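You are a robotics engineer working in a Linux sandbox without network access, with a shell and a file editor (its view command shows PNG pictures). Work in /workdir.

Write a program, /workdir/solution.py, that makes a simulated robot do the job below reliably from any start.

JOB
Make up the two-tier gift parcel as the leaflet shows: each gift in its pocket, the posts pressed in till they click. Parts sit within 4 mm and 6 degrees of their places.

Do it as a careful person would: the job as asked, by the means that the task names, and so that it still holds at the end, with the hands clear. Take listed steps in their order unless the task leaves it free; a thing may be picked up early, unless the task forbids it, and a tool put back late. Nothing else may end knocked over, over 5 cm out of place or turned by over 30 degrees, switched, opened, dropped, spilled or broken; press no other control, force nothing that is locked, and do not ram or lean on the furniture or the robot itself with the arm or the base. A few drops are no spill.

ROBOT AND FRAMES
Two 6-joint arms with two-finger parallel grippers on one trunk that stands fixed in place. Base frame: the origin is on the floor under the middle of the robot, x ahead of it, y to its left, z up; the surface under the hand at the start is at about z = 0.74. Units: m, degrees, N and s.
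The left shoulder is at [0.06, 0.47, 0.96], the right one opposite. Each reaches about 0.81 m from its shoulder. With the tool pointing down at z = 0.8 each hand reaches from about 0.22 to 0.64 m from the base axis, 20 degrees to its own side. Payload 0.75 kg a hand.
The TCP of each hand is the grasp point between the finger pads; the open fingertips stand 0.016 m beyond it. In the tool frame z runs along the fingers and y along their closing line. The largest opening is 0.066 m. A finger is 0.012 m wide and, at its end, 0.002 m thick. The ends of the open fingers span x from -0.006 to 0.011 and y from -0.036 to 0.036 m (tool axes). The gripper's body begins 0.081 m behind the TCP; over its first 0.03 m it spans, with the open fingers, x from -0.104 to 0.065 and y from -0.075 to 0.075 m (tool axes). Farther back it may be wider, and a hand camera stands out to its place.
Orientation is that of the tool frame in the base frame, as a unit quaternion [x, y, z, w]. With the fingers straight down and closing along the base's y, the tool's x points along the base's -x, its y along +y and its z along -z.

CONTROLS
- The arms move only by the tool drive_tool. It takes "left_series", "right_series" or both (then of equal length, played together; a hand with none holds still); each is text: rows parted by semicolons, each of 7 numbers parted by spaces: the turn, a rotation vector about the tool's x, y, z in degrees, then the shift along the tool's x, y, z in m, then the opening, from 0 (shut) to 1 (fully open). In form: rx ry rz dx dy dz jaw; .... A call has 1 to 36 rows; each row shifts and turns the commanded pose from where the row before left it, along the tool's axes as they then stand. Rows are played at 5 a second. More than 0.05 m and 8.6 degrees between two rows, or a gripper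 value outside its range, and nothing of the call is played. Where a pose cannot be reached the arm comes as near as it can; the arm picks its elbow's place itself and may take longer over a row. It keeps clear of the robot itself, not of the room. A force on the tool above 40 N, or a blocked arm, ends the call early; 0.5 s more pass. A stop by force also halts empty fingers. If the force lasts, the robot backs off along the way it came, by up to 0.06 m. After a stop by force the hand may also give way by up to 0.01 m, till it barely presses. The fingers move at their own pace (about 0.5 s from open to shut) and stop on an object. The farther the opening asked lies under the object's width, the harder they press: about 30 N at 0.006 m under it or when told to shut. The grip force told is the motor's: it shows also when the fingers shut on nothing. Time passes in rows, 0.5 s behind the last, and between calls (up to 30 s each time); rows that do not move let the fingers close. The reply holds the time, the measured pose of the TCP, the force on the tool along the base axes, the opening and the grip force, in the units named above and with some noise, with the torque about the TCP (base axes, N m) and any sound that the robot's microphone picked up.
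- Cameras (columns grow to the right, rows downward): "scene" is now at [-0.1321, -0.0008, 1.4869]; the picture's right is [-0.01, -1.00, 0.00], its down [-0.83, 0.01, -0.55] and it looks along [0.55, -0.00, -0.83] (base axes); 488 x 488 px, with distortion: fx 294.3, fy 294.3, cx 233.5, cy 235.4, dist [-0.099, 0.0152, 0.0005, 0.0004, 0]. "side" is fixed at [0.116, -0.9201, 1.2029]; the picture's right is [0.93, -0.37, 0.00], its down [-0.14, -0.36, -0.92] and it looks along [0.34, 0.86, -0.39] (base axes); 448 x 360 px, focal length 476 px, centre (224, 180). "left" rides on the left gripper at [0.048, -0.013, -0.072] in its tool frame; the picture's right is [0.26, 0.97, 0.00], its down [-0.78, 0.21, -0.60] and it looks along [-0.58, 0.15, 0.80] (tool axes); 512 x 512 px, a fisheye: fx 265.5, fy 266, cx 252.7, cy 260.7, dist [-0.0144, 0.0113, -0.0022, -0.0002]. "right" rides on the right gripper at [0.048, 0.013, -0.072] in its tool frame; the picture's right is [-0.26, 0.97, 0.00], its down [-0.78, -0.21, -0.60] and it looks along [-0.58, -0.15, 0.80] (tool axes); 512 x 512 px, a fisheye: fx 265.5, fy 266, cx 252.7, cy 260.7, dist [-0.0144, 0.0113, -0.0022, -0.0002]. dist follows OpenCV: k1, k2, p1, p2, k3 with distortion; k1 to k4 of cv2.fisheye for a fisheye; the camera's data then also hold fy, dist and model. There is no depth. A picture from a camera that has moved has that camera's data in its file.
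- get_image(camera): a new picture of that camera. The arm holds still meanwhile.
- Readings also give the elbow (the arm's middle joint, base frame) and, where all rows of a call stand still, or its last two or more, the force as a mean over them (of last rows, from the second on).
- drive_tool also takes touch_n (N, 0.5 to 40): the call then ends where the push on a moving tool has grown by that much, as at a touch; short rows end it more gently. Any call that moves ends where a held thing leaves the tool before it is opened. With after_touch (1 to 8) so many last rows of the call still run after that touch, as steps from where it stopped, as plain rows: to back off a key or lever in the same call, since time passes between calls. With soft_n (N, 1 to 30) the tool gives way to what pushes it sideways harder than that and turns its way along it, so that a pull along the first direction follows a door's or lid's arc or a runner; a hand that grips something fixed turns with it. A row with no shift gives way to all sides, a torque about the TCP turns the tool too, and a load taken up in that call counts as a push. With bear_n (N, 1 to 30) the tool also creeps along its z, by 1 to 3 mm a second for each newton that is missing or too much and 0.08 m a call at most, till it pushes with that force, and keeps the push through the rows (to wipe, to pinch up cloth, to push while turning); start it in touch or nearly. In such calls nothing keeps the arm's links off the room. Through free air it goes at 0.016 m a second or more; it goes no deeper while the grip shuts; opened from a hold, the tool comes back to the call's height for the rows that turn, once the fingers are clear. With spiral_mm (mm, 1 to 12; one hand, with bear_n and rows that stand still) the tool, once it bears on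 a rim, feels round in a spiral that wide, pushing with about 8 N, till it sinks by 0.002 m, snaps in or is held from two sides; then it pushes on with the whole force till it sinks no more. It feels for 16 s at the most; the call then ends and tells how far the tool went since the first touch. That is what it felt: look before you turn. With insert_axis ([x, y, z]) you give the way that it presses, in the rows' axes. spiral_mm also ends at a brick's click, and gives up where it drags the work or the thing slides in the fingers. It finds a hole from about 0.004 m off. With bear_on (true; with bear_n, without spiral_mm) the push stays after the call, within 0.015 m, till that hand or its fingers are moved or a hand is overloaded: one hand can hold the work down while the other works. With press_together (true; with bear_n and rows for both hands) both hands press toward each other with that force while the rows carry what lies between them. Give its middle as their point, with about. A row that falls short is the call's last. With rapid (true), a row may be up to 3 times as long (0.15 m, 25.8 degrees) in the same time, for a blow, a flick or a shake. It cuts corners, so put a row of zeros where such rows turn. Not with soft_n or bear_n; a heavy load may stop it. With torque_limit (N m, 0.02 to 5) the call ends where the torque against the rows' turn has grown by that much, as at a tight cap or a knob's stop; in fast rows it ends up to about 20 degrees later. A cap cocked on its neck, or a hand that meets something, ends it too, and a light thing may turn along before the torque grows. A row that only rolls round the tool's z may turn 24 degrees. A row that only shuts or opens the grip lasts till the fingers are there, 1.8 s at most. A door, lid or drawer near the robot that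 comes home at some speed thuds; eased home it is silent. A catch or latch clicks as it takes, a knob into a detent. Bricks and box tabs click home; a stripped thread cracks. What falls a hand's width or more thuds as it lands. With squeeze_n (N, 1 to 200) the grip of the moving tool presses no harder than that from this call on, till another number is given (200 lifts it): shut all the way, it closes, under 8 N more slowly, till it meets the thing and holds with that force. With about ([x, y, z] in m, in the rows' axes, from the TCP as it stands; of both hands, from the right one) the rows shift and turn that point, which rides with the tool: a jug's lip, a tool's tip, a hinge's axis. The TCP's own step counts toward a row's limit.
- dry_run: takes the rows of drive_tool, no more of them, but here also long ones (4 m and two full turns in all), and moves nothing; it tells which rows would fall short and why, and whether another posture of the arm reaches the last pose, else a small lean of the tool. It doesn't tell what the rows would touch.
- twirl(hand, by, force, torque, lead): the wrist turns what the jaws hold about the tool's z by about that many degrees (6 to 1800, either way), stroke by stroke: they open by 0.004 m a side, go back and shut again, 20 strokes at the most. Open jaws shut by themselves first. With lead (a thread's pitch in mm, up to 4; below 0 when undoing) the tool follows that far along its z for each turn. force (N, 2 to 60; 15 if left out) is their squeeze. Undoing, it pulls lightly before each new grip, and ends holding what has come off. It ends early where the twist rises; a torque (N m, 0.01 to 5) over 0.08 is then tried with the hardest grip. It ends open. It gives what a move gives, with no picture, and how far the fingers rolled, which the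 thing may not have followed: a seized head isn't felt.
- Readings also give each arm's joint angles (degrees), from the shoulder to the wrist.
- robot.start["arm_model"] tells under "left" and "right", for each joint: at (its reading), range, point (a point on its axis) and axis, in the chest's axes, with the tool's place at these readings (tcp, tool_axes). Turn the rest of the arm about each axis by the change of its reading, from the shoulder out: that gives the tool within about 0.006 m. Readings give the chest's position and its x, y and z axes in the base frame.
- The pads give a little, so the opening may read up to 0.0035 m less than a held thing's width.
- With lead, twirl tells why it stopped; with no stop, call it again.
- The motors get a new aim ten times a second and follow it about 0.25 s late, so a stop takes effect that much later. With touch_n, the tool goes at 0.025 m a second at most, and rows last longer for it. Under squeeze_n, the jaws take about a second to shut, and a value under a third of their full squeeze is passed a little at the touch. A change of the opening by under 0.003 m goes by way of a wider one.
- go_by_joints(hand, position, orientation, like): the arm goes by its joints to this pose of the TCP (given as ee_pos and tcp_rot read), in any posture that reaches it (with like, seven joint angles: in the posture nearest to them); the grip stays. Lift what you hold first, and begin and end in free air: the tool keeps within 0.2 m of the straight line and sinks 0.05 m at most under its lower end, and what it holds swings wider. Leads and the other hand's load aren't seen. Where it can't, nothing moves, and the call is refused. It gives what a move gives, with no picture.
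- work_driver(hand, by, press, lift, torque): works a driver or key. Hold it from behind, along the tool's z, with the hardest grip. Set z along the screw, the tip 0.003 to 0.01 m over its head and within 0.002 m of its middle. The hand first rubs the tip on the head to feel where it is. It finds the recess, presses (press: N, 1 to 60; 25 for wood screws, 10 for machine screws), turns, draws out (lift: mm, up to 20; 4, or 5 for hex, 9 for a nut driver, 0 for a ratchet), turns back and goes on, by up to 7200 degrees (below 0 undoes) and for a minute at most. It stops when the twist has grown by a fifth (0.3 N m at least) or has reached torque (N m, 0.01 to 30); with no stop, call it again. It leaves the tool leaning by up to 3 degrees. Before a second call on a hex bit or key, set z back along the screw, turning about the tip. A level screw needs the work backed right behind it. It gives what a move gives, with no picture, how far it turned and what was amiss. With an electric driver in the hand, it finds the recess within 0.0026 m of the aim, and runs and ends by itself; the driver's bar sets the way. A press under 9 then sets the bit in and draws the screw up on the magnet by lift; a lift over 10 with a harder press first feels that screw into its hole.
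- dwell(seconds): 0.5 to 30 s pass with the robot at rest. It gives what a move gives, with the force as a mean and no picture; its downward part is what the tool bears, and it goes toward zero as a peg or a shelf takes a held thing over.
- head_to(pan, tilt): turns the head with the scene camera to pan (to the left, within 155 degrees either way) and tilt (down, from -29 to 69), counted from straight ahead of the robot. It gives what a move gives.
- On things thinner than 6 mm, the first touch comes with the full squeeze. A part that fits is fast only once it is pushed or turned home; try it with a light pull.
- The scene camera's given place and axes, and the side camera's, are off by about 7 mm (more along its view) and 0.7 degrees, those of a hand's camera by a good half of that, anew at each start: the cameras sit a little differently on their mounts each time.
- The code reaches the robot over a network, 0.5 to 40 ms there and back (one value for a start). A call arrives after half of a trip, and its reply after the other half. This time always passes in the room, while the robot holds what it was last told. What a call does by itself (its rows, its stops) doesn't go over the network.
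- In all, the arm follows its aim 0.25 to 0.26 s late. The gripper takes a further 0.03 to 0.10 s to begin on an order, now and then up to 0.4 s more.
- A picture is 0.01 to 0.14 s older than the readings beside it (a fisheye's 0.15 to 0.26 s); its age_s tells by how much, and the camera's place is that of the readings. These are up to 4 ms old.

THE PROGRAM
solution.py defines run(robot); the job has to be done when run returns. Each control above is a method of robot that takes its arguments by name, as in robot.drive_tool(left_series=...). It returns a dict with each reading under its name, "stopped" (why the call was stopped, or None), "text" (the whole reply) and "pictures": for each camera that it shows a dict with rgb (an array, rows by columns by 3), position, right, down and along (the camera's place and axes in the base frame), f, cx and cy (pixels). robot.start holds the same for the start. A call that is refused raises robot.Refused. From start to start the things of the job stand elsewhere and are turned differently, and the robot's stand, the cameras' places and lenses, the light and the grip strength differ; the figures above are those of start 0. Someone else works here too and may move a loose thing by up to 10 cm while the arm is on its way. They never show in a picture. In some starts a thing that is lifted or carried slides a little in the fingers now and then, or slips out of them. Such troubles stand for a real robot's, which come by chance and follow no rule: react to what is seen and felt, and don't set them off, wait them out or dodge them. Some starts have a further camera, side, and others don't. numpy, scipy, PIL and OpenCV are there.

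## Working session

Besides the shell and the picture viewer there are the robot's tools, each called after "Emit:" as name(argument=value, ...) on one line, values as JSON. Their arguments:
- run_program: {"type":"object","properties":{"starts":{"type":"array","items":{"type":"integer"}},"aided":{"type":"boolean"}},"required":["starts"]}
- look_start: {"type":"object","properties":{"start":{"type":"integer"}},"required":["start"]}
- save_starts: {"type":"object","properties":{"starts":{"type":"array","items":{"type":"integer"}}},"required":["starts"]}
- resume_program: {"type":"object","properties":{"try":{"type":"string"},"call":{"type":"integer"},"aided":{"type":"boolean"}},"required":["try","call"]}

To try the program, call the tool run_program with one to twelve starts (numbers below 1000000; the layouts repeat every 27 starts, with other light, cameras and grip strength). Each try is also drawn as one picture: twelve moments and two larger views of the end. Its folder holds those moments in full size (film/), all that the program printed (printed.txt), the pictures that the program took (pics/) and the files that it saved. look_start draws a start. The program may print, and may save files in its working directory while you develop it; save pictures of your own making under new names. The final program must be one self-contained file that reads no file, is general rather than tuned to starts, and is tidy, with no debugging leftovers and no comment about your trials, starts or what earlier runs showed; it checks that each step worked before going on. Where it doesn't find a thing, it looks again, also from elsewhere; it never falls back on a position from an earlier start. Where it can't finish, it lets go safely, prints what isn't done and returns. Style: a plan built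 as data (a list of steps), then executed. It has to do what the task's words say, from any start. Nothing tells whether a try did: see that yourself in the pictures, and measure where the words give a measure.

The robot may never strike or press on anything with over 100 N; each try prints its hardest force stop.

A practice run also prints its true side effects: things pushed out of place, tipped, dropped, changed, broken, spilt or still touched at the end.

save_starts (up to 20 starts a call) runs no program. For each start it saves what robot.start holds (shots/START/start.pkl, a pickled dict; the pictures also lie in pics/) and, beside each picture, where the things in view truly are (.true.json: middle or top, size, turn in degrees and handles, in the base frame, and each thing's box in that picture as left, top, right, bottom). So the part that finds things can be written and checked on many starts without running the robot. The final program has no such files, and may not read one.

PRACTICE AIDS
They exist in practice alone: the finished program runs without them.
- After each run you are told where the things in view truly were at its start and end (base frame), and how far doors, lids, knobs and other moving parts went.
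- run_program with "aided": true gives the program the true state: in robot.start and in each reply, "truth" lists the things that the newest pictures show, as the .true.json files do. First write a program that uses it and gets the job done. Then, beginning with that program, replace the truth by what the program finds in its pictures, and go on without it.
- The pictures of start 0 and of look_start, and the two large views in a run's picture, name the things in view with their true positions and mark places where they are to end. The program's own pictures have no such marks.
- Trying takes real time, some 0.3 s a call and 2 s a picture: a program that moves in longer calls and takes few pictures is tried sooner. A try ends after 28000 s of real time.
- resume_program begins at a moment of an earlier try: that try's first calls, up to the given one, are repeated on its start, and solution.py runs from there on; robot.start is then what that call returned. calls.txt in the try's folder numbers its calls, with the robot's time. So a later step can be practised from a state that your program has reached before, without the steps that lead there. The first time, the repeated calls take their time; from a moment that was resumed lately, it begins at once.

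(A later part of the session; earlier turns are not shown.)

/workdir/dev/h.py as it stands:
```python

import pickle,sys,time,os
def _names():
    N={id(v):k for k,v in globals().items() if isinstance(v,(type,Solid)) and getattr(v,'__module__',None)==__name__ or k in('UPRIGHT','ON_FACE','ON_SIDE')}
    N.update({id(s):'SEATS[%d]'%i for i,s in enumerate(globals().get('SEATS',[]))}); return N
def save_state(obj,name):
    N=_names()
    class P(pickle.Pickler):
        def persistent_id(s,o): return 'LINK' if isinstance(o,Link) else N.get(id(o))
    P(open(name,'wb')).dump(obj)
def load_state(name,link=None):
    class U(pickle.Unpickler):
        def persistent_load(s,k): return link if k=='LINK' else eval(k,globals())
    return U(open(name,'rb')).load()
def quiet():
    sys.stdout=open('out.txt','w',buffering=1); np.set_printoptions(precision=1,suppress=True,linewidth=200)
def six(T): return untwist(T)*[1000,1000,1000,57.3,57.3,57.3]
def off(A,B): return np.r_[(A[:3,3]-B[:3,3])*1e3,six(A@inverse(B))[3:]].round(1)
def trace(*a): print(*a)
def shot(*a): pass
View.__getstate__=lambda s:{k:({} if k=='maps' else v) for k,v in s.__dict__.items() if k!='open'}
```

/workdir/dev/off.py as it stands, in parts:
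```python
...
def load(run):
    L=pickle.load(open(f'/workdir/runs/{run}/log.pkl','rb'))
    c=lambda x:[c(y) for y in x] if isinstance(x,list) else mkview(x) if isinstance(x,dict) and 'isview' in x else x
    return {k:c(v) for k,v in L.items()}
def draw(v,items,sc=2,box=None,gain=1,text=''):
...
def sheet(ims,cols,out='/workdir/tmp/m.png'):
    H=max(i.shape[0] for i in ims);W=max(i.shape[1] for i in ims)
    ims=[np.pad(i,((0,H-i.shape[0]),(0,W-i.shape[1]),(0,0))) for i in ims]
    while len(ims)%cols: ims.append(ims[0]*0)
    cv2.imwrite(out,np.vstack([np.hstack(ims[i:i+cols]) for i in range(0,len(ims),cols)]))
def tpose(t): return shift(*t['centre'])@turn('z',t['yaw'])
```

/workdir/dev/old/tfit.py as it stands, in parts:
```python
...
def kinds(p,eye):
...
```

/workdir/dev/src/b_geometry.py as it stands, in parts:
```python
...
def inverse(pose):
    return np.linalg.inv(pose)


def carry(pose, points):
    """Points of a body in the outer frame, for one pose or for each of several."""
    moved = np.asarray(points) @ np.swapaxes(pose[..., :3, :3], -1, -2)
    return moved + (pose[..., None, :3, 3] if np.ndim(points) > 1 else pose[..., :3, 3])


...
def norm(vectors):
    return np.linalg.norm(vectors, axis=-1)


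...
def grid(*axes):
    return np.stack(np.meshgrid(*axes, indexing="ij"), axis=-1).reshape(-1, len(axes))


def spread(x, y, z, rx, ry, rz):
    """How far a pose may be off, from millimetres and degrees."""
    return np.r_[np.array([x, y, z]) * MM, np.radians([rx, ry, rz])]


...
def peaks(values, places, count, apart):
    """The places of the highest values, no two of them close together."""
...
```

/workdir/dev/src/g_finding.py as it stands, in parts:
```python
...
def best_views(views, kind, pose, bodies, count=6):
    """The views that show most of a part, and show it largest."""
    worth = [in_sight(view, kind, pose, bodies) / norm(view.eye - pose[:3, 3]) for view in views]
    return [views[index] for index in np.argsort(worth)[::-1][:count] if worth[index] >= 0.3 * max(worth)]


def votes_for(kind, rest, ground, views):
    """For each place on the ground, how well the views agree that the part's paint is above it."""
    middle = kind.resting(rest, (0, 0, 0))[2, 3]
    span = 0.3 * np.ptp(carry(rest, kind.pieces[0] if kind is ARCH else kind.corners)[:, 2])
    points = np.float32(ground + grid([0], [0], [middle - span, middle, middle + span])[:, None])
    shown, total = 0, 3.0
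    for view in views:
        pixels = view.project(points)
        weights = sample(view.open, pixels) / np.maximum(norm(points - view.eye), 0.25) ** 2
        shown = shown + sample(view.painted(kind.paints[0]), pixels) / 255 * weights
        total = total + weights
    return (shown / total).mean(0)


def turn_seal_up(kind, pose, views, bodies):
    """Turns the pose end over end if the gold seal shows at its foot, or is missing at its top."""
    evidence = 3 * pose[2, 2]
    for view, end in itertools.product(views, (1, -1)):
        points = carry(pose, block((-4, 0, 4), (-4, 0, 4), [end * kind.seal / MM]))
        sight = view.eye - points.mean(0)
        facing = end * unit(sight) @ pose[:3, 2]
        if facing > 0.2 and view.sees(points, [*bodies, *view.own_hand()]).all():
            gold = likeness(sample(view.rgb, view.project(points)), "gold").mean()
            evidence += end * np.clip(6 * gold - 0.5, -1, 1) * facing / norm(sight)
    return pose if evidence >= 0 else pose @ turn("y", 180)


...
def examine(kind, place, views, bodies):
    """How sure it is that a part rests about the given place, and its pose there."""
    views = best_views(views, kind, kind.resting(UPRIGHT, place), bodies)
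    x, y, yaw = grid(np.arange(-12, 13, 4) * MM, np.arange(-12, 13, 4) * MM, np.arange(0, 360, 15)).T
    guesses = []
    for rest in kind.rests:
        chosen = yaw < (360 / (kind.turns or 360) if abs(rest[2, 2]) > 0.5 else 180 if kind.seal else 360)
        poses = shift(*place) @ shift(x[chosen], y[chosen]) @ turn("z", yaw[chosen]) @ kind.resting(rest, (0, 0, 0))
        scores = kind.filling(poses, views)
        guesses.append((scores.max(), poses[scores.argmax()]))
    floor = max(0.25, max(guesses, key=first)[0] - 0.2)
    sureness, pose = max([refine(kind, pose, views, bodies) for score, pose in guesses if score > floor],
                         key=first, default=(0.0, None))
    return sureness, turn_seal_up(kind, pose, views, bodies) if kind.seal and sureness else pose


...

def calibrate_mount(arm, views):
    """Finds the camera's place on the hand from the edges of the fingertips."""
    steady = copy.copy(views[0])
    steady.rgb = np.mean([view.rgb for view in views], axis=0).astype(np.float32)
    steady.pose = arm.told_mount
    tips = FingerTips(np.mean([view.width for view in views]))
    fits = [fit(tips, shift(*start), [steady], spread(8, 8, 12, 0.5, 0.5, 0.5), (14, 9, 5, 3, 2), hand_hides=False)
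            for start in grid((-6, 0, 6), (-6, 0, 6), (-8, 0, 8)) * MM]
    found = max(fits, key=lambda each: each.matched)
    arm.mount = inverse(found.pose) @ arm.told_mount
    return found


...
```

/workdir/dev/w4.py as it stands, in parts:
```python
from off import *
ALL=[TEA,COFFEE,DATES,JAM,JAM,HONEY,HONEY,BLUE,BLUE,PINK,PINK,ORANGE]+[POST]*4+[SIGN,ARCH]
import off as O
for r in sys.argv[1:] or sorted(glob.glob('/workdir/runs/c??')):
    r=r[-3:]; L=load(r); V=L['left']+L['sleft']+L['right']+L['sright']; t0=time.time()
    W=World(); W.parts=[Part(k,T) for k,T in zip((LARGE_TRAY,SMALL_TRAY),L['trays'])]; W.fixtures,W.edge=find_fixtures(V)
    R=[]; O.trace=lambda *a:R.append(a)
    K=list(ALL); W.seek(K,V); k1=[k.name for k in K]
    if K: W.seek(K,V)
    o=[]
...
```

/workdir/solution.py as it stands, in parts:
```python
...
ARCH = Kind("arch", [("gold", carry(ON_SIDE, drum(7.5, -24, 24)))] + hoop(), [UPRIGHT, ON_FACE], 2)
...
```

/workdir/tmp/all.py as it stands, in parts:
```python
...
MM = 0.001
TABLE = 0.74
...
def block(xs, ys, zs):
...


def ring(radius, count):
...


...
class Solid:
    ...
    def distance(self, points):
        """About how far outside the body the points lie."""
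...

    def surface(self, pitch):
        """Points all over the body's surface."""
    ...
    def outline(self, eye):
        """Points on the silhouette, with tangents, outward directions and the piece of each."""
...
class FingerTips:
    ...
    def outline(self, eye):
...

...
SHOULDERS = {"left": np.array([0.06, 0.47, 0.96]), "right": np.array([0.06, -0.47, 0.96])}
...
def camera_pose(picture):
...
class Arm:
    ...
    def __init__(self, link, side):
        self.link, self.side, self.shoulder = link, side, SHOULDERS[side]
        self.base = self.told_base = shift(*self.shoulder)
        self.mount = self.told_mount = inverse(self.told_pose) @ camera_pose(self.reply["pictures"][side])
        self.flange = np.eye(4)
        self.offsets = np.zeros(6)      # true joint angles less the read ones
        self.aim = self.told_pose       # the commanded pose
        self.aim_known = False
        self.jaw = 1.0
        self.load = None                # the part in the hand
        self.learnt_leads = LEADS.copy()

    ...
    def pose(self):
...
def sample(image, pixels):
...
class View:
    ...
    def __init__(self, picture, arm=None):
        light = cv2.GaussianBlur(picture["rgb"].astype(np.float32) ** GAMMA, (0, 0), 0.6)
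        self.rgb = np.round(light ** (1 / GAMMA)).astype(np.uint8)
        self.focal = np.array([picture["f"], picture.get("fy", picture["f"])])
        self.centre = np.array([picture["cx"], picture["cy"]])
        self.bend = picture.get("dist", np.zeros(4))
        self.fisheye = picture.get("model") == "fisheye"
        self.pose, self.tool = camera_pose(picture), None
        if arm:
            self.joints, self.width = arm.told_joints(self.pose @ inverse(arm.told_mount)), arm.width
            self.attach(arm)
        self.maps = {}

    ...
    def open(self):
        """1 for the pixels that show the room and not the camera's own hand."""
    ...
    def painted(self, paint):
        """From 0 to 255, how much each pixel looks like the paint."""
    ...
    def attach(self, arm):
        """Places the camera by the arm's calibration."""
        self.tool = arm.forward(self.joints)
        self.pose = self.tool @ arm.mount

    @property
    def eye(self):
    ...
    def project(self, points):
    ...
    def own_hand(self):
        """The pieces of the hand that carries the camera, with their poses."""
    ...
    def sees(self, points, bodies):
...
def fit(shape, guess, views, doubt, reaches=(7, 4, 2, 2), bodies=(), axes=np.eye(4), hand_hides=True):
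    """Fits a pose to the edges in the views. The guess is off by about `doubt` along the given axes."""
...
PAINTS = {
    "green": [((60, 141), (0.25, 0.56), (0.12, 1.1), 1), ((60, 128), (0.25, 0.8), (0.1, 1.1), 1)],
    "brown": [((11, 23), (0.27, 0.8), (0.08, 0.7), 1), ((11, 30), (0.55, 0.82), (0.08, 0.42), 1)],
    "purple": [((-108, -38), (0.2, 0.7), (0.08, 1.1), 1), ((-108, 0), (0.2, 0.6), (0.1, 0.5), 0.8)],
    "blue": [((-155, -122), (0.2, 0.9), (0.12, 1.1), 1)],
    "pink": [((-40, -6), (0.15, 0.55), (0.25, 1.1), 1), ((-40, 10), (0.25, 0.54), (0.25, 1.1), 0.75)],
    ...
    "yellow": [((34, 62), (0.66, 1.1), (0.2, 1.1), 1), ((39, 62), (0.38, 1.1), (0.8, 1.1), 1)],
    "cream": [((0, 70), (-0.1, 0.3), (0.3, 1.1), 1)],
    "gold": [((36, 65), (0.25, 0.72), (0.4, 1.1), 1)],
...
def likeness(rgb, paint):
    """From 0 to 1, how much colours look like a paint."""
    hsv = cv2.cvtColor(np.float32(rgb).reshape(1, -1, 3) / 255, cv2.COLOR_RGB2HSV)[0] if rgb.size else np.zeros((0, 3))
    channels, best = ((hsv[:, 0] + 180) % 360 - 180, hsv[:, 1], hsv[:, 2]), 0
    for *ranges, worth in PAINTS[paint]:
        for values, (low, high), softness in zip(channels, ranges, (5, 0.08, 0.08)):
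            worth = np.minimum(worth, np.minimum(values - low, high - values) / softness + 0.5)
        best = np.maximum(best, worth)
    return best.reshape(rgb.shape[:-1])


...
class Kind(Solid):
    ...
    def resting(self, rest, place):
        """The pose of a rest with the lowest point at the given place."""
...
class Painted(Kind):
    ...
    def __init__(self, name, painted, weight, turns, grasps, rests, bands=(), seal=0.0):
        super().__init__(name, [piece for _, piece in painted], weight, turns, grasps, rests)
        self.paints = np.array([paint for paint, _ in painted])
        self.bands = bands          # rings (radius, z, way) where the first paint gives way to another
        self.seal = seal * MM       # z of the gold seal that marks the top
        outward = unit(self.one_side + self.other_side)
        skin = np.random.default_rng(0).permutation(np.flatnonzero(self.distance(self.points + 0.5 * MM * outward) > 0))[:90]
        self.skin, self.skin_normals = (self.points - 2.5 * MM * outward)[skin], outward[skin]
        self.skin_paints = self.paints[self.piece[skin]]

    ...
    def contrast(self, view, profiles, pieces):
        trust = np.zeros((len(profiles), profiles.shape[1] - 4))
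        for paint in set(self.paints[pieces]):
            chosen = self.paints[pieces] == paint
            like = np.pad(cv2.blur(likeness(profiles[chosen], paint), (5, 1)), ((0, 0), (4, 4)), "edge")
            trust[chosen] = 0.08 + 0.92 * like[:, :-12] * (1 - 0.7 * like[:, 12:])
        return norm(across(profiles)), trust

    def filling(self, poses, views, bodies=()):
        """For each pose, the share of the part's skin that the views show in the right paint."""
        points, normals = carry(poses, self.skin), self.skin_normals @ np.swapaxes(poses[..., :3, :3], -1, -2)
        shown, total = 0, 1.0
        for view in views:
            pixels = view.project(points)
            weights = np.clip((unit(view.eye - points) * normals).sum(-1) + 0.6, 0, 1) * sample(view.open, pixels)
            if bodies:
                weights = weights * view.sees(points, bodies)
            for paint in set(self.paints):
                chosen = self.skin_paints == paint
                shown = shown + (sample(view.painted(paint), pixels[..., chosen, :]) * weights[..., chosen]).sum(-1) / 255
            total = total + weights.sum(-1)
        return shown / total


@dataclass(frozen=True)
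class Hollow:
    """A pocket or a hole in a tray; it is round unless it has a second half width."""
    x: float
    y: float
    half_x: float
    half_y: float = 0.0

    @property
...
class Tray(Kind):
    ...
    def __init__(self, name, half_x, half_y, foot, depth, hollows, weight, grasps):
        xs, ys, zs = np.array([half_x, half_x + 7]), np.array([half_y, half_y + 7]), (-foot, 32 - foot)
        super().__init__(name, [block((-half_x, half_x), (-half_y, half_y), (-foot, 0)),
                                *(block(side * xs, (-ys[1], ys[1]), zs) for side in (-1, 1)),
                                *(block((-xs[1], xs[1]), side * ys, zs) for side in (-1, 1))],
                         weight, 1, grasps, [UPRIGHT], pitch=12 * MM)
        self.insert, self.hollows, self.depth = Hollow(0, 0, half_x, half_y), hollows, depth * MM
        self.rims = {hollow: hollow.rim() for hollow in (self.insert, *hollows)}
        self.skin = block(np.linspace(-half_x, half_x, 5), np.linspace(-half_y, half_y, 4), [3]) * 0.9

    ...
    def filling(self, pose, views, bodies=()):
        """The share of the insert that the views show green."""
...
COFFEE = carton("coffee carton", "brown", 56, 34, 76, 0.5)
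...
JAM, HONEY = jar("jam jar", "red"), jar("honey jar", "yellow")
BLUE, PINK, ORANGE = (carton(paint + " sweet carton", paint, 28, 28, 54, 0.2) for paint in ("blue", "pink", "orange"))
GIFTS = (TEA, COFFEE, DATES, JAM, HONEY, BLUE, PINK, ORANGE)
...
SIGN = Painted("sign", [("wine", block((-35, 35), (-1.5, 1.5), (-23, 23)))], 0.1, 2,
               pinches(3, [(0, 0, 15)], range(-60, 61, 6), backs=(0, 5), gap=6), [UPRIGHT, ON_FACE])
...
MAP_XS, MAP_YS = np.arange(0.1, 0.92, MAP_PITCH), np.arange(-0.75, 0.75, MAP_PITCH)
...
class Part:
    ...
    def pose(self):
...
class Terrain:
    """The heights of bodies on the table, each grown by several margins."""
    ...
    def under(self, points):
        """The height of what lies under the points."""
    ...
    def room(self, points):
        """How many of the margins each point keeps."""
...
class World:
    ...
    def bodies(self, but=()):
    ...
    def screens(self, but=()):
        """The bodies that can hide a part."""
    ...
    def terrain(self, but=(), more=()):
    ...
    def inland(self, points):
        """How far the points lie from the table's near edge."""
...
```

```bash
cd /workdir/dev
cat > w5.py <<'E'
from off import *
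ims=[]
for r,names in (('c27',('jam','coffee')),('c52',('jam','honey','sign')),('c40',('coffee',)),('c50',('coffee','honey'))):
    L=load(r); V=L['left']+L['sleft']+L['right']+L['sright']
    for n in names:
        t=[t for t in L['truth'] if n in t['name']][0]; k={'jam':JAM,'coffee':COFFEE,'honey':HONEY,'sign':SIGN}[n]
        s,T=examine(k,np.r_[t['centre'][:2],.744],V,[])
        if T is None: T=tpose(t)
        B=best_views(V,k,T,[]); f=fit(k,T,B,spread(1,1,1,1,1,1),(2,))
        print(r,n,'%.2f'%s,'q %.2f fill %.2f'%(f.quality,k.filling(T,B)),['%.2f'%fit(k,T,[v],spread(.01,.01,.01,.01,.01,.01),(2,)).quality for v in B])
        for v in B[:2]:
            u=v.project(T[:3,3]); box=(int(u[0])-40,max(int(u[1])-40,0),int(u[0])+40,int(u[1])+40)
            a=draw(v,[(k,T)],2.2,box,1.3); w=copy.copy(v); w.rgb=np.dstack([v.painted(k.paints[0]),v.painted('cream'),v.painted('gold')])
            ims.append(np.vstack([a,draw(w,[],2.2,box)]))
sheet(ims,8)
E
python3 w5.py
```

```text
c27 jam 0.24 q 0.49 fill 0.48 ['0.38', '0.51', '0.51', '0.47', '0.46', '0.37']
c27 coffee 0.06 q 0.17 fill 0.28 ['0.03', '0.09', '0.15', '0.11', '0.34', '0.23']
c52 jam 0.24 q 0.46 fill 0.48 ['0.47', '0.42', '0.47', '0.44', '0.37', '0.33']
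c52 honey 0.35 q 0.61 fill 0.59 ['0.59', '0.47', '0.54', '0.52', '0.57', '0.66']
c52 sign 0.49 q 0.65 fill 0.68 ['0.62', '0.58', '0.50', '0.49', '0.65', '0.65']
c40 coffee 0.00 q 0.10 fill 0.18 ['0.11', '0.23', '0.08', '0.00', '0.03', '0.04']
c50 coffee 0.13 q 0.23 fill 0.36 ['0.35', '0.01', '0.08', '0.49', '0.09', '0.26']
c50 honey 0.32 q 0.52 fill 0.60 ['0.27', '0.55', '0.36', '0.52', '0.45', '0.60']
```

View /workdir/tmp/m.png

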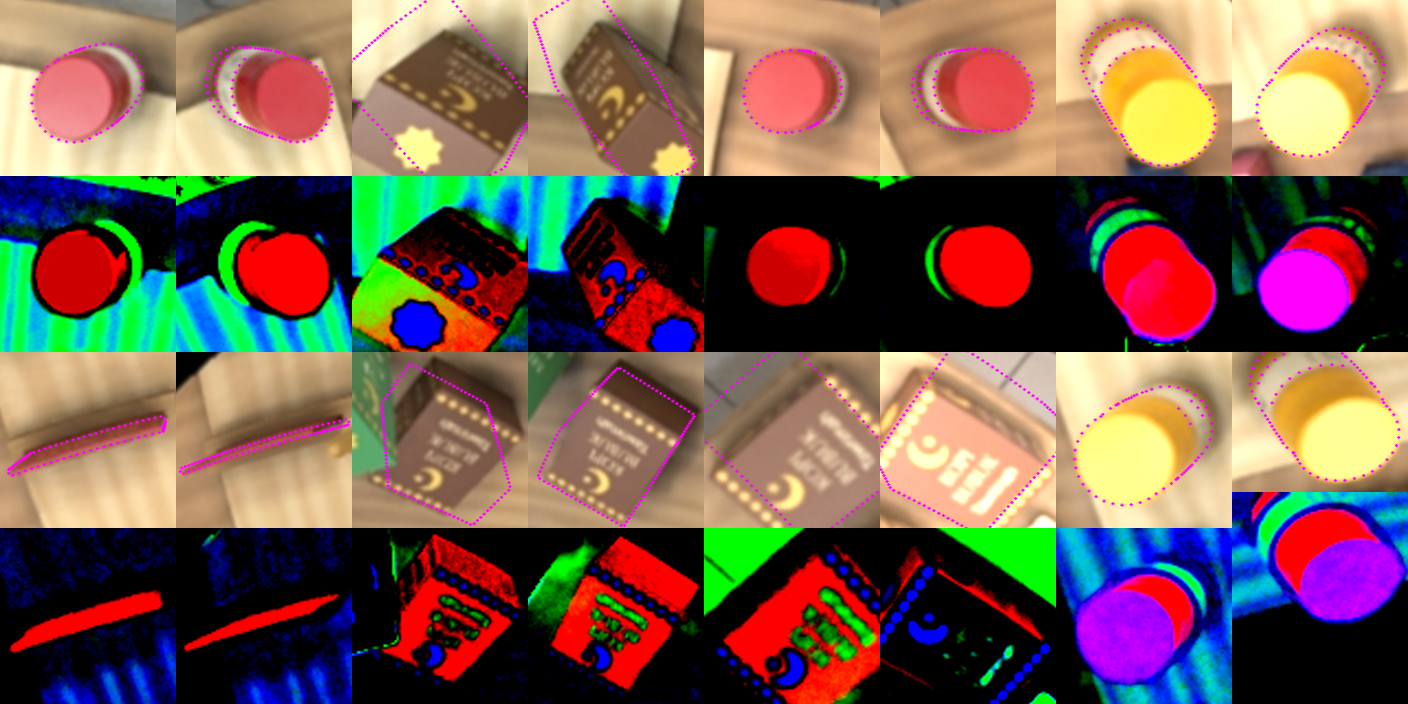

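```bash
cd /workdir/dev
cat > w6.py <<'E'
from off import *
for r in ('c27','c40','c50','c52','c53'):
    L=load(r); W=load_state(f'/workdir/runs/{r}/world.pkl'); T=W.terrain()
    G=grid(MAP_XS[::4],MAP_YS[::4],[TABLE]); G=G[(T.room(G+[0,0,.017])==4)&(W.inland(G)>.02)&(abs(G[:,1])<.55)]
    for s in ('left','right'):
        o=[]
        for v in L[s]+L['s'+s]:
            p=v.project(G); c=np.median(sample(v.rgb,p)[(sample(v.open,p)>0)&(norm(G-v.eye)<.5)],0); o.append(cv2.cvtColor(np.float32([[c]])/255,cv2.COLOR_RGB2HSV)[0,0]*[1,100,100])
        print(r,s[0],*[' '.join('%2.0f'%x for x in a)+' |' for a in np.array(o).T])
E
python3 w6.py
```

```text
c27 l 36 36 36 35 35 36 36 35 35 36 35 37 36 36 34 36 | 35 34 35 33 34 34 35 34 34 36 39 36 37 37 37 38 | 65 68 69 64 70 72 66 67 67 63 56 63 60 58 60 59 |
c27 r 31 32 31 31 32 31 32 31 30 32 29 30 32 32 32 | 40 42 35 40 44 48 45 48 45 42 40 42 44 43 45 | 84 72 78 74 69 61 67 58 56 77 77 75 71 71 68 |
c40 l 33 32 32 33 33 33 32 32 33 32 34 32 31 30 30 34 | 37 37 36 36 36 36 36 38 37 37 39 39 36 37 38 38 | 64 63 58 64 60 72 56 63 62 64 58 63 59 55 53 53 |
c40 r 32 31 31 30 32 31 31 30 32 31 29 31 31 32 32 | 37 35 35 33 37 37 41 36 41 36 35 37 38 39 35 | 72 71 72 75 73 65 57 71 53 71 72 67 63 70 69 |
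c50 l 31 31 31 32 31 31 30 31 31 30 30 31 31 31 31 29 | 42 38 42 39 39 38 41 42 39 41 43 42 42 41 41 42 | 62 65 57 60 65 61 58 63 66 60 57 60 54 56 54 55 |
c50 r 38 36 36 34 31 32 31 30 36 33 29 32 31 30 30 | 35 34 36 33 39 39 43 37 38 35 40 39 40 39 39 | 100 100 100 100 96 99 96 99 100 100 95 100 94 97 90 |
c52 l 31 28 31 29 30 30 29 30 29 30 29 29 29 29 29 28 | 43 41 40 41 44 40 43 40 42 45 45 45 47 45 44 44 | 67 65 76 65 76 78 76 80 79 68 66 70 65 67 71 68 |
c52 r 30 30 31 30 31 30 30 33 31 31 28 30 30 30 30 | 46 49 43 43 45 49 44 45 47 47 46 46 46 45 46 | 55 49 54 56 59 47 56 55 52 60 59 57 60 60 58 |
c53 l 29 29 27 28 29 29 29 27 28 27 28 28 29 29 28 29 | 47 47 44 45 46 44 47 43 45 47 48 48 50 47 48 47 | 59 60 49 54 55 60 58 55 60 59 52 53 55 57 54 58 |
c53 r 31 30 31 31 31 32 31 30 30 31 29 31 31 31 31 | 45 40 42 42 43 45 39 47 45 40 44 43 44 42 41 | 67 64 71 70 69 60 65 51 57 64 69 73 69 66 61 |
```

```bash
cd /workdir/dev
cat > ed.py <<'E'
def ed(f,*pairs):
    p='/workdir/dev/src/'+f if '/' not in f else f
    import glob; p=glob.glob(p+'*')[0]; s=open(p).read()
    for a,b in zip(pairs[::2],pairs[1::2]):
        if '…' in a:
            x,y=a.split('…'); assert s.count(x)==1,(s.count(x),x); i=s.index(x); j=s.index(y,i+len(x))+len(y) if y else len(s); s=s[:i]+b+s[j:]
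        else:
            assert s.count(a)==1,(s.count(a),a); s=s.replace(a,b)
    open(p,'w').write(s)
E
python3 - <<'E'
from ed import ed
ed('f_','def likeness(rgb, paint):…best = ((hsv[:, 0] + 180) % 360 - 180, hsv[:, 1], hsv[:, 2]), 0\n','''def likeness(rgb, paint, balance=1.0):
    """From 0 to 1, how much colours look like a paint. The balance undoes the camera's cast."""
    flat = np.r_[np.zeros((1, 3)), rgb.reshape(-1, 3)] / 255
    hue, saturation, value = cv2.cvtColor(np.float32([flat * balance]), cv2.COLOR_RGB2HSV)[0].T
    channels, best = ((hue + 180) % 360 - 180, saturation, np.where(flat[:, 0] > 0.97, 1, np.minimum(value, 1))), 0
''','return best.reshape(rgb.shape[:-1])','return best[1:].reshape(rgb.shape[:-1])',
'likeness(profiles[chosen], paint)','likeness(profiles[chosen], paint, view.balance)',
'''[((11, 23), (0.27, 0.8), (0.08, 0.7), 1), ((11, 30), (0.55, 0.82), (0.08, 0.42), 1)]''','''[((9, 25), (0.2, 0.8), (0.08, 0.75), 1), ((11, 33), (0.53, 0.82), (0.08, 0.38), 1)]''',
'''            for paint in set(self.paints):
                chosen = self.skin_paints == paint
                shown = shown + (sample(view.painted(paint), pixels[..., chosen, :]) * weights[..., chosen]).sum(-1) / 255
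''','''            like = sample(view.painted(self.paints[0], bool(self.seal)), pixels)
            for paint in set(self.paints) - {self.paints[0]}:
                chosen = self.skin_paints == paint
                like[..., chosen] = np.maximum(like[..., chosen], sample(view.painted(paint), pixels[..., chosen, :]))
            shown = shown + (like * weights).sum(-1) / 255
''',
'''        return shown / total

''','''        return shown / total

    def halo(self, pose, views):
        """The share of the part's surroundings that the views show in its own paint."""
        shares = []
        for view in views:
            pixels, middle = view.project(carry(pose, self.outline(carry(inverse(pose), view.eye))[0])), view.project(pose[:3, 3])
            shares.append(sample(view.painted(self.paints[0]), middle + 1.5 * (pixels - middle)).mean() / 255)
        return np.mean(shares)

''',
'''        skin = np.random.default_rng(0).permutation(np.flatnonzero(self.distance(self.points + 0.5 * MM * outward) > 0))[:90]
''','''        exposed = (self.distance(self.points + 0.5 * MM * outward) > 0) & (self.points[:, 2] > (bands[-1][1] * MM if bands else -1))
        skin = np.random.default_rng(0).permutation(np.flatnonzero(exposed))[:90]
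''','(-0.1, 0.3), (0.3, 1.1)','(-0.1, 0.33), (0.3, 1.1)',
'''        self.skin = block(''','''        self.skin = block(''')
ed('e_','    def painted(self, paint):…return self.maps[paint]\n','''    def painted(self, paint, printed=False):
        """From 0 to 255, how much each pixel looks like the paint, or like print on it."""
        if (paint, printed) not in self.maps:
            like = np.uint8(likeness(self.rgb, paint, self.balance) * 255)
            brush = cv2.getStructuringElement(cv2.MORPH_ELLIPSE, (13, 13))
            self.maps[paint, printed] = cv2.morphologyEx(cv2.medianBlur(like, 3), cv2.MORPH_CLOSE, brush) if printed else like
        return self.maps[paint, printed]
''','self.pose, self.tool = camera_pose(picture), None','self.pose, self.tool, self.balance = camera_pose(picture), None, 1.0',
'''        self.pose = self.tool @ arm.mount
''','''        self.pose, self.balance = self.tool @ arm.mount, arm.balance
''')
ed('d_','''        self.flange = np.eye(4)
''','''        self.flange = np.eye(4)
        self.balance = 1.0              # gains that undo the camera's colour cast
''')
ed('g_','def calibrate_mount','''def colour_balance(views):
    """The gains at which a camera shows the table top in its usual colour."""
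    pixels = np.vstack([view.rgb[::6, ::6].reshape(-1, 3) for view in views])
    pixels = pixels[likeness(pixels, "wood") > 0.5]
    darker = pixels[np.argsort(pixels[:, 1])[len(pixels) // 5:len(pixels) // 2]]
    return np.array([154, 122, 88]) / np.median(darker, axis=0)


def calibrate_mount''','view.painted(kind.paints[0])','view.painted(kind.paints[0], bool(kind.seal))',
'"gold").mean()','"gold", view.balance).mean()',
'''    return sureness, turn_seal_up(kind, pose, views, bodies) if kind.seal and sureness else pose
''','''    if kind.seal and sureness:
        return sureness * (1 - kind.halo(pose, views)) ** 1.5, turn_seal_up(kind, pose, views, bodies)
    return sureness, pose
''')
ed('/workdir/dev/off.py','''    return {k:c(v) for k,v in L.items()}''','''    L={k:c(v) for k,v in L.items()}
    for s in SHOULDERS:
        b=colour_balance(L[s])
        for v in L[s]+L['s'+s]: v.balance=b
    return L''')
E
sed -i 's/np.float32(\[\[c\]\])/np.float32([[c*v.balance]])/; s/print(r,s\[0\].*/print(r,s[0],np.median(o,0),end=" ")/' w6.py; python3 w6.py; echo
python3 w4.py c27 c29 c39 c40 > /tmp/a & python3 w4.py c46 c50 c52 c53; wait; cat /tmp/a
```

```text
c27 l [30.33 43.24 68.04] c27 r [30.34 44.83 75.8 ] c40 l [30.23 43.09 64.32] c40 r [30.35 42.46 69.68] c50 l [30.37 44.13 64.4 ] c50 r [31.73 41.51 66.43] c52 l [30.07 44.56 65.3 ] c52 r [29.74 44.47 69.57] c53 l [29.7  46.32 65.65] c53 r [30.49 44.   67.35] 
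c46 18s miss ['jam jar'] [] []
   low [('pink s', '0.60'), ('blue s', '0.60'), ('honey ', '0.54'), ('honey ', '0.46'), ('jam ja', '0.34'), ('jam ja', '0.30')] rej [('blue s', '0.28'), ('blue s', '0.26'), ('pink s', '0.19'), ('blue s', '0.19'), ('arch', '0.16')]
c50 20s miss ['coffee carton', 'jam jar', 'pink sweet carton'] ['coffee carton', 'jam jar', 'pink sweet carton'] ['pink sweet carton/sweet carton [-2.  0. -5.] t3/0', 'blue sweet carton/greeting sign [ 292. -219.   -9.] t94/0']
   low [('honey ', '0.50'), ('arch', '0.44'), ('jam ja', '0.38'), ('honey ', '0.37'), ('pink s', '0.36'), ('blue s', '0.34')] rej [('jam ja', '0.30'), ('coffee', '0.30'), ('jam ja', '0.29'), ('blue s', '0.23'), ('blue s', '0.22')]
c52 20s miss ['blue sweet carton', 'pink sweet carton', 'sign'] ['pink sweet carton', 'sign'] ['jam jar/small jam jar [-0. -1.  0.] t5/0']
   low [('honey ', '0.49'), ('coffee', '0.47'), ('honey ', '0.44'), ('jam ja', '0.35'), ('jam ja', '0.31'), ('blue s', '0.48')] rej [('blue s', '0.28'), ('blue s', '0.27'), ('blue s', '0.27'), ('pink s', '0.22'), ('pink s', '0.21')]
c53 20s miss ['jam jar', 'pink sweet carton', 'sign'] ['jam jar', 'pink sweet carton', 'sign'] []
   low [('tea ca', '0.58'), ('orange', '0.58'), ('blue s', '0.57'), ('honey ', '0.44'), ('honey ', '0.43'), ('jam ja', '0.32')] rej [('jam ja', '0.30'), ('jam ja', '0.29'), ('blue s', '0.27'), ('blue s', '0.25'), ('blue s', '0.24')]
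c27 19s miss ['pink sweet carton', 'pink sweet carton'] ['pink sweet carton', 'pink sweet carton'] ['tea carton/tea carton [-3.  1. -1.] t1/0', 'coffee carton/coffee carton [-3.  2. -1.] t0/0', 'orange sweet carton/sweet carton [-4.  0. -2.] t90/90']
   low [('coffee', '0.51'), ('honey ', '0.49'), ('blue s', '0.42'), ('orange', '0.40'), ('jam ja', '0.37'), ('jam ja', '0.33')] rej [('blue s', '0.27'), ('blue s', '0.26'), ('sign', '0.18'), ('pink s', '0.17'), ('pink s', '0.14')]
c29 20s miss ['jam jar', 'jam jar', 'blue sweet carton', 'pink sweet carton', 'pink sweet carton'] ['jam jar', 'pink sweet carton', 'pink sweet carton'] ['blue sweet carton/sweet carton [ 1.  2. -2.] t169/50']
   low [('honey ', '0.48'), ('honey ', '0.48'), ('blue s', '0.43'), ('orange', '0.40'), ('blue s', '0.36'), ('jam ja', '0.32')] rej [('jam ja', '0.25'), ('jam ja', '0.24'), ('blue s', '0.24'), ('pink s', '0.23'), ('pink s', '0.20')]
c39 19s miss ['coffee carton', 'blue sweet carton', 'pink sweet carton'] ['coffee carton', 'blue sweet carton', 'pink sweet carton'] []
   low [('arch', '0.64'), ('honey ', '0.55'), ('honey ', '0.49'), ('blue s', '0.46'), ('jam ja', '0.36'), ('jam ja', '0.33')] rej [('honey ', '0.31'), ('blue s', '0.28'), ('blue s', '0.25'), ('blue s', '0.22'), ('orange', '0.21')]
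c40 21s miss ['coffee carton', 'pink sweet carton', 'pink sweet carton'] ['pink sweet carton', 'pink sweet carton'] ['blue sweet carton/sweet carton [ 3.  2. -4.] t90/90', 'coffee carton/coffee carton [ 1.  0. -5.] t97/90']
   low [('honey ', '0.48'), ('blue s', '0.46'), ('honey ', '0.43'), ('jam ja', '0.43'), ('jam ja', '0.39'), ('coffee', '0.50')] rej [('blue s', '0.21'), ('arch', '0.20'), ('date c', '0.18'), ('arch', '0.17'), ('blue s', '0.17')]
```

```bash
cd /workdir/dev
cat > w7.py <<'E'
from off import *
D={}
for r in sorted(glob.glob('/workdir/runs/c??')):
    L=load(r[-3:]); V=L['left']+L['sleft']+L['right']+L['sright']; W=load_state(r+'/world.pkl')
    P=list(W.parts[2:])
    for t in L['truth']:
        if min(norm(p.pose[:2,3]-t['centre'][:2]) for p in W.parts)>.02 and t['tilt']<8:
            k=JAM if 'jam' in t['name'] else PINK if 'sweet' in t['name'] else SIGN if 'sign' in t['name'] else None
            if k: P.append(Part(k,tpose(t)))
    B=[(p.kind,p.pose) for p in P]
    for p in P:
        S=p.kind.surface(.005)
        for v in V:
            if norm(v.eye-p.pose[:3,3])>.42: continue
            m=np.zeros((512,512),np.uint8); u=v.project(carry(p.pose,np.vstack(p.kind.pieces[:2 if p.kind.bands else 1])))
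            if not v.sees(carry(p.pose,p.kind.skin),v.own_hand()+[b for b in B if b[1] is not p.pose]).all(): continue
            cv2.fillConvexPoly(m,cv2.convexHull(np.int32(u.round())),1); m=cv2.erode(m,np.ones((5,5))); c=v.rgb[m>0]
            if len(c): c=c[np.random.randint(len(c),size=150)]; D.setdefault(p.kind.paints[0],[]).append(cv2.cvtColor(np.float32([c*v.balance/255]),cv2.COLOR_RGB2HSV)[0])
    for v in V:
        G=np.vstack([p.pose[:3,3]*[1,1,0]+[0,0,.744]+ring(.04,12) for p in P if p.kind in GIFTS]); G=G[v.sees(G,v.own_hand()+B+W.screens()[:2])&(norm(G-v.eye)<.42)]
        if len(G): D.setdefault('wood',[]).append(cv2.cvtColor(np.float32([sample(v.rgb,v.project(G))*v.balance/255]),cv2.COLOR_RGB2HSV)[0])
ims=[]
for n,d in D.items():
    h,s,v=np.vstack(d).T; h=(h+180)%360-180; c=round(np.median(h)/10)*10 if abs(np.median(h))>50 else 15; col=[]
    for j,y in((1,s),(2,v)):
        H=np.histogram2d(y,h,(60,70),((0,1.1),(c-45,c+45)))[0]; im=cv2.resize(np.uint8(255-255*(H/H.max())**.4),(234,180),interpolation=0); im=np.dstack([im]*3)
        X=lambda a:int((a-c+45)*2.6); Y=lambda a:int(a/1.1*180)
        for a in range(-180,180,20): cv2.putText(im,str(a),(X(a)-8,178),0,.3,(255,0,0)); im[165:170,X(a)%234]=0 if 0<=X(a)<234 else im[165:170,X(a)%234]
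        for a in(.2,.4,.6,.8): cv2.putText(im,'-%.1f'%a,(0,Y(a)+3),0,.3,(255,0,0))
        for R in PAINTS[n]: cv2.rectangle(im,(X(R[0][0]),Y(R[j][0])),(X(R[0][1]),Y(R[j][1])),(0,0,255))
        cv2.putText(im,n+' '+'SV'[j-1],(2,10),0,.4,(0,0,0)); im[:,-1]=0; im[-1]=0; col.append(im)
    ims.append(np.vstack(col))
sheet(ims,6)
E
python3 w7.py
```

```text
(no output)
```

View /workdir/tmp/m.png

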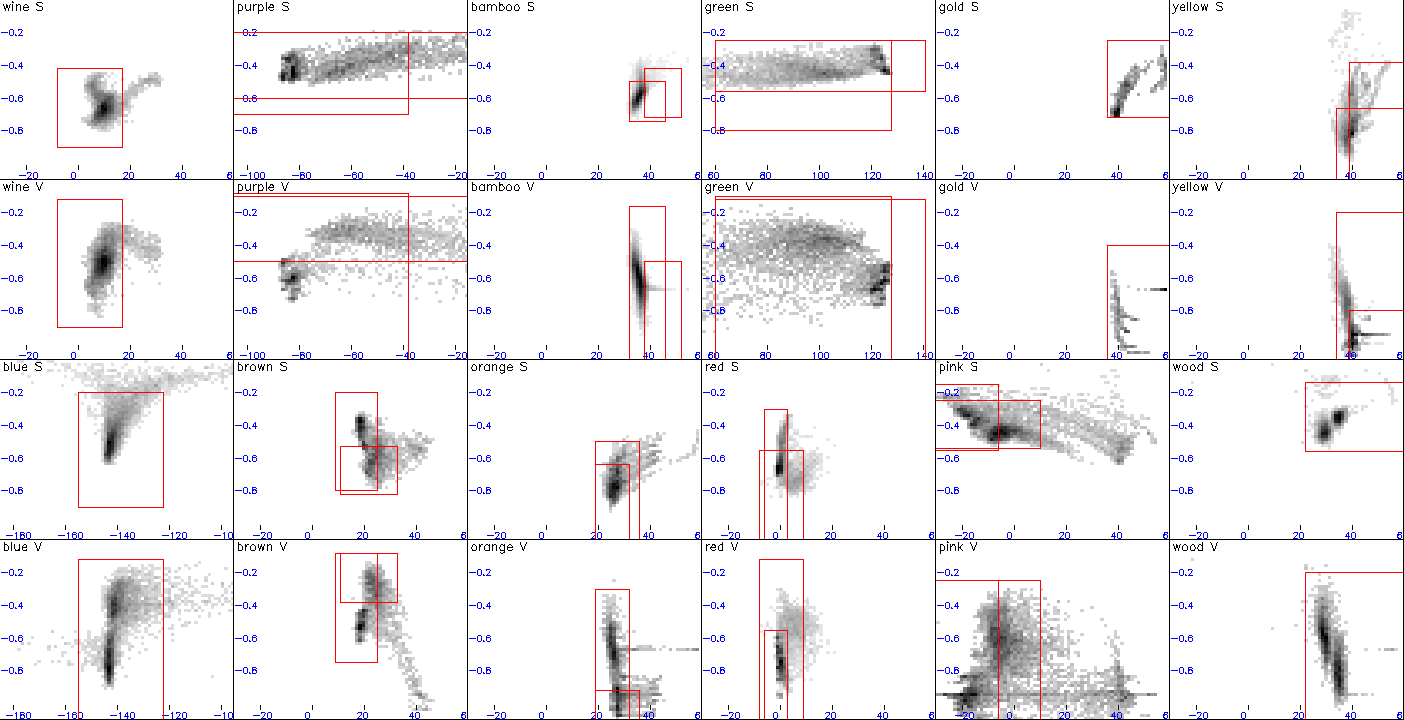

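```bash
cd /workdir/dev
python3 - <<'E'
from ed import ed
ed('f_','PAINTS = {…    "wood"','''PAINTS = {
    "green": [((54, 136), (0.2, 0.58), (0.1, 1.1), 1), ((60, 128), (0.25, 0.8), (0.1, 1.1), 1)],
    "brown": [((12, 24), (0.26, 0.8), (0.06, 0.75), 1), ((14, 32), (0.52, 0.82), (0.06, 0.4), 1)],
    "purple": [((-105, -38), (0.17, 0.7), (0.06, 1.1), 1), ((-105, 8), (0.15, 0.55), (0.08, 0.5), 0.8)],
    "blue": [((-160, -110), (0.12, 0.9), (0.1, 1.1), 1)],
    "pink": [((-40, -3), (0.12, 0.56), (0.22, 1.1), 1), ((-40, 16), (0.15, 0.54), (0.22, 1.1), 0.8)],
    "orange": [((19, 32), (0.62, 1.1), (0.28, 1.1), 1), ((19, 40), (0.48, 1.1), (0.9, 1.1), 0.9)],
    "red": [((-8, 15), (0.56, 1.1), (0.1, 1.1), 1), ((-6, 6), (0.3, 1.1), (0.45, 1.1), 0.9)],
    "yellow": [((32, 62), (0.68, 1.1), (0.2, 1.1), 1), ((37, 62), (0.4, 1.1), (0.8, 1.1), 1)],
    "cream": [((0, 70), (-0.1, 0.35), (0.3, 1.1), 1)],
    "gold": [((36, 65), (0.38, 0.78), (0.3, 1.1), 1), ((42, 65), (0.2, 0.78), (0.6, 1.1), 1)],
    "wine": [((-3, 18), (0.42, 0.9), (0.1, 1.1), 1)],
    "bamboo": [((31, 46), (0.48, 0.74), (0.16, 1.1), 1), ((38, 52), (0.42, 0.72), (0.5, 1.1), 1)],
    "cane": [((28, 40), (0.47, 0.68), (0.25, 1.1), 1), ((28, 50), (0.38, 0.68), (0.7, 1.1), 0.7)],
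    "wood"''')
ed('g_','def votes_for(kind, rest, ground, views):…    return (shown / total).mean(0)\n','''def votes_for(kind, rest, ground, views):
    """For each place on a map of the ground, how well the views agree on a patch of the part's paint above it."""
    middle = kind.resting(rest, (0, 0, 0))[2, 3]
    span = 0.3 * np.ptp(carry(rest, kind.pieces[0] if kind is ARCH else kind.corners)[:, 2])
    points = ground + grid([0], [0], [middle - span, middle, middle + span])[:, None, None]
    shown, total = 0, 3.0
    for view in views:
        pixels = view.project(points)
        weights = sample(view.open, pixels) / np.maximum(norm(points - view.eye), 0.25) ** 2
        shown = shown + sample(view.painted(kind.paints[0], bool(kind.seal)), pixels) / 255 * weights
        total = total + weights
    votes, size = (shown / total).mean(0), np.ptp(kind.corners, axis=0).min() / (ground[1, 0, 0] - ground[0, 0, 0])
    return cv2.GaussianBlur(votes, (0, 0), 0.25 * size) - cv2.GaussianBlur(votes, (0, 0), size + 1)
''')
ed('h_','        ground = grid(MAP_XS[::2], MAP_YS[::2], [0.0])…kinds.count(kind) + 3, 0.03)]\n','''        ground = grid(MAP_XS[::2], MAP_YS[::2], [0.0]).reshape(len(MAP_XS[::2]), -1, 3)
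        ground[..., 2] = Terrain([body for body in self.bodies() if body[0] is not HOLDERS]).under(ground)
        reach = np.min([norm((ground - shoulder)[..., :2]) for shoulder in SHOULDERS.values()], axis=0)
        on_leaflet = Terrain([(LEAFLET, self.fixtures[LEAFLET])]).under(ground) > TABLE + 0.03
        possible, screens, finds = (reach < 0.82) & (self.inland(ground) > 0) & ~on_leaflet, self.screens(), []
        for kind in dict.fromkeys(kinds):
            votes = np.max([votes_for(kind, rest, ground, views) for rest in kind.rests[:2]], axis=0)
            likely = possible & (votes > 0.05)
            finds += [(*examine(kind, place, views, screens), kind)
                      for place in peaks(votes[likely], ground[likely], kinds.count(kind) + 5, 0.03)]
''')
E
python3 w4.py c27 c29 c39 c40 > /tmp/a & python3 w4.py c46 c50 c52 c53; wait; cat /tmp/a
```

```text
c46 23s miss [] [] ['sign/greeting sign [ 1. 10. -3.] t4/0']
   low [('post', '0.63'), ('honey ', '0.58'), ('honey ', '0.52'), ('jam ja', '0.51'), ('jam ja', '0.40'), ('sign', '0.34')] rej [('tea ca', '0.40'), ('tea ca', '0.37'), ('tea ca', '0.29'), ('blue s', '0.27'), ('sign', '0.27')]
c50 26s miss ['coffee carton'] ['coffee carton'] ['pink sweet carton/sweet carton [-2.  0. -5.] t2/0', 'blue sweet carton/greeting sign [ 277. -224.   -7.] t94/0', 'sign/greeting sign [ -3. -12.  -1.] t4/0']
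   low [('arch', '0.46'), ('pink s', '0.45'), ('honey ', '0.41'), ('jam ja', '0.38'), ('blue s', '0.37'), ('sign', '0.34')] rej [('tea ca', '0.45'), ('tea ca', '0.37'), ('tea ca', '0.35'), ('sign', '0.32'), ('pink s', '0.28')]
c52 25s miss [] [] ['jam jar/small jam jar [-0. -2.  1.] t6/0']
   low [('pink s', '0.49'), ('honey ', '0.46'), ('jam ja', '0.46'), ('jam ja', '0.45'), ('coffee', '0.44'), ('blue s', '0.32')] rej [('tea ca', '0.47'), ('tea ca', '0.44'), ('blue s', '0.32'), ('blue s', '0.27'), ('date c', '0.24')]
c53 23s miss ['sign'] ['sign'] []
   low [('orange', '0.62'), ('tea ca', '0.61'), ('jam ja', '0.48'), ('honey ', '0.48'), ('jam ja', '0.46'), ('honey ', '0.45')] rej [('tea ca', '0.50'), ('tea ca', '0.40'), ('pink s', '0.25'), ('blue s', '0.25'), ('pink s', '0.19')]
c27 26s miss [] [] ['tea carton/tea carton [-3.  1. -1.] t1/0', 'pink sweet carton/sweet carton [-4.  1. -0.] t2/0', 'coffee carton/coffee carton [-3.  2. -1.] t0/0', 'jam jar/small jam jar [-3. -1. -0.] t4/0', 'orange sweet carton/sweet carton [-5. -1. -0.] t92/90']
   low [('honey ', '0.53'), ('jam ja', '0.52'), ('blue s', '0.51'), ('coffee', '0.50'), ('jam ja', '0.47'), ('orange', '0.40')] rej [('tea ca', '0.44'), ('blue s', '0.32'), ('blue s', '0.32'), ('orange', '0.23'), ('pink s', '0.23')]
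c29 24s miss [] [] ['pink sweet carton/sweet carton [ 3.  2. -2.] t1/0', 'blue sweet carton/sweet carton [ 3. -0. -2.] t56/50']
   low [('honey ', '0.53'), ('coffee', '0.48'), ('orange', '0.45'), ('jam ja', '0.40'), ('jam ja', '0.36'), ('blue s', '0.35')] rej [('tea ca', '0.46'), ('tea ca', '0.44'), ('tea ca', '0.36'), ('pink s', '0.22'), ('blue s', '0.22')]
c39 26s miss ['coffee carton'] ['coffee carton'] ['pink sweet carton/sweet carton [ 1.  1. -2.] t4/0', 'sign/greeting sign [ -1. -11.   1.] t3/0', 'blue sweet carton/greeting sign [ 295. -221.   -9.] t99/0']
   low [('blue s', '0.54'), ('honey ', '0.51'), ('jam ja', '0.43'), ('jam ja', '0.39'), ('sign', '0.34'), ('blue s', '0.33')] rej [('tea ca', '0.37'), ('tea ca', '0.32'), ('blue s', '0.25'), ('blue s', '0.24'), ('orange', '0.22')]
c40 23s miss ['coffee carton'] [] ['blue sweet carton/sweet carton [ 3.  1. -3.] t89/90', 'sign/greeting sign [ 6.  6. -2.] t15/0', 'coffee carton/coffee carton [ 1.  0. -5.] t98/90']
   low [('honey ', '0.51'), ('tea ca', '0.49'), ('honey ', '0.49'), ('jam ja', '0.48'), ('sign', '0.40'), ('coffee', '0.48')] rej [('tea ca', '0.34'), ('blue s', '0.34'), ('jam ja', '0.33'), ('tea ca', '0.30'), ('sign', '0.27')]
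```

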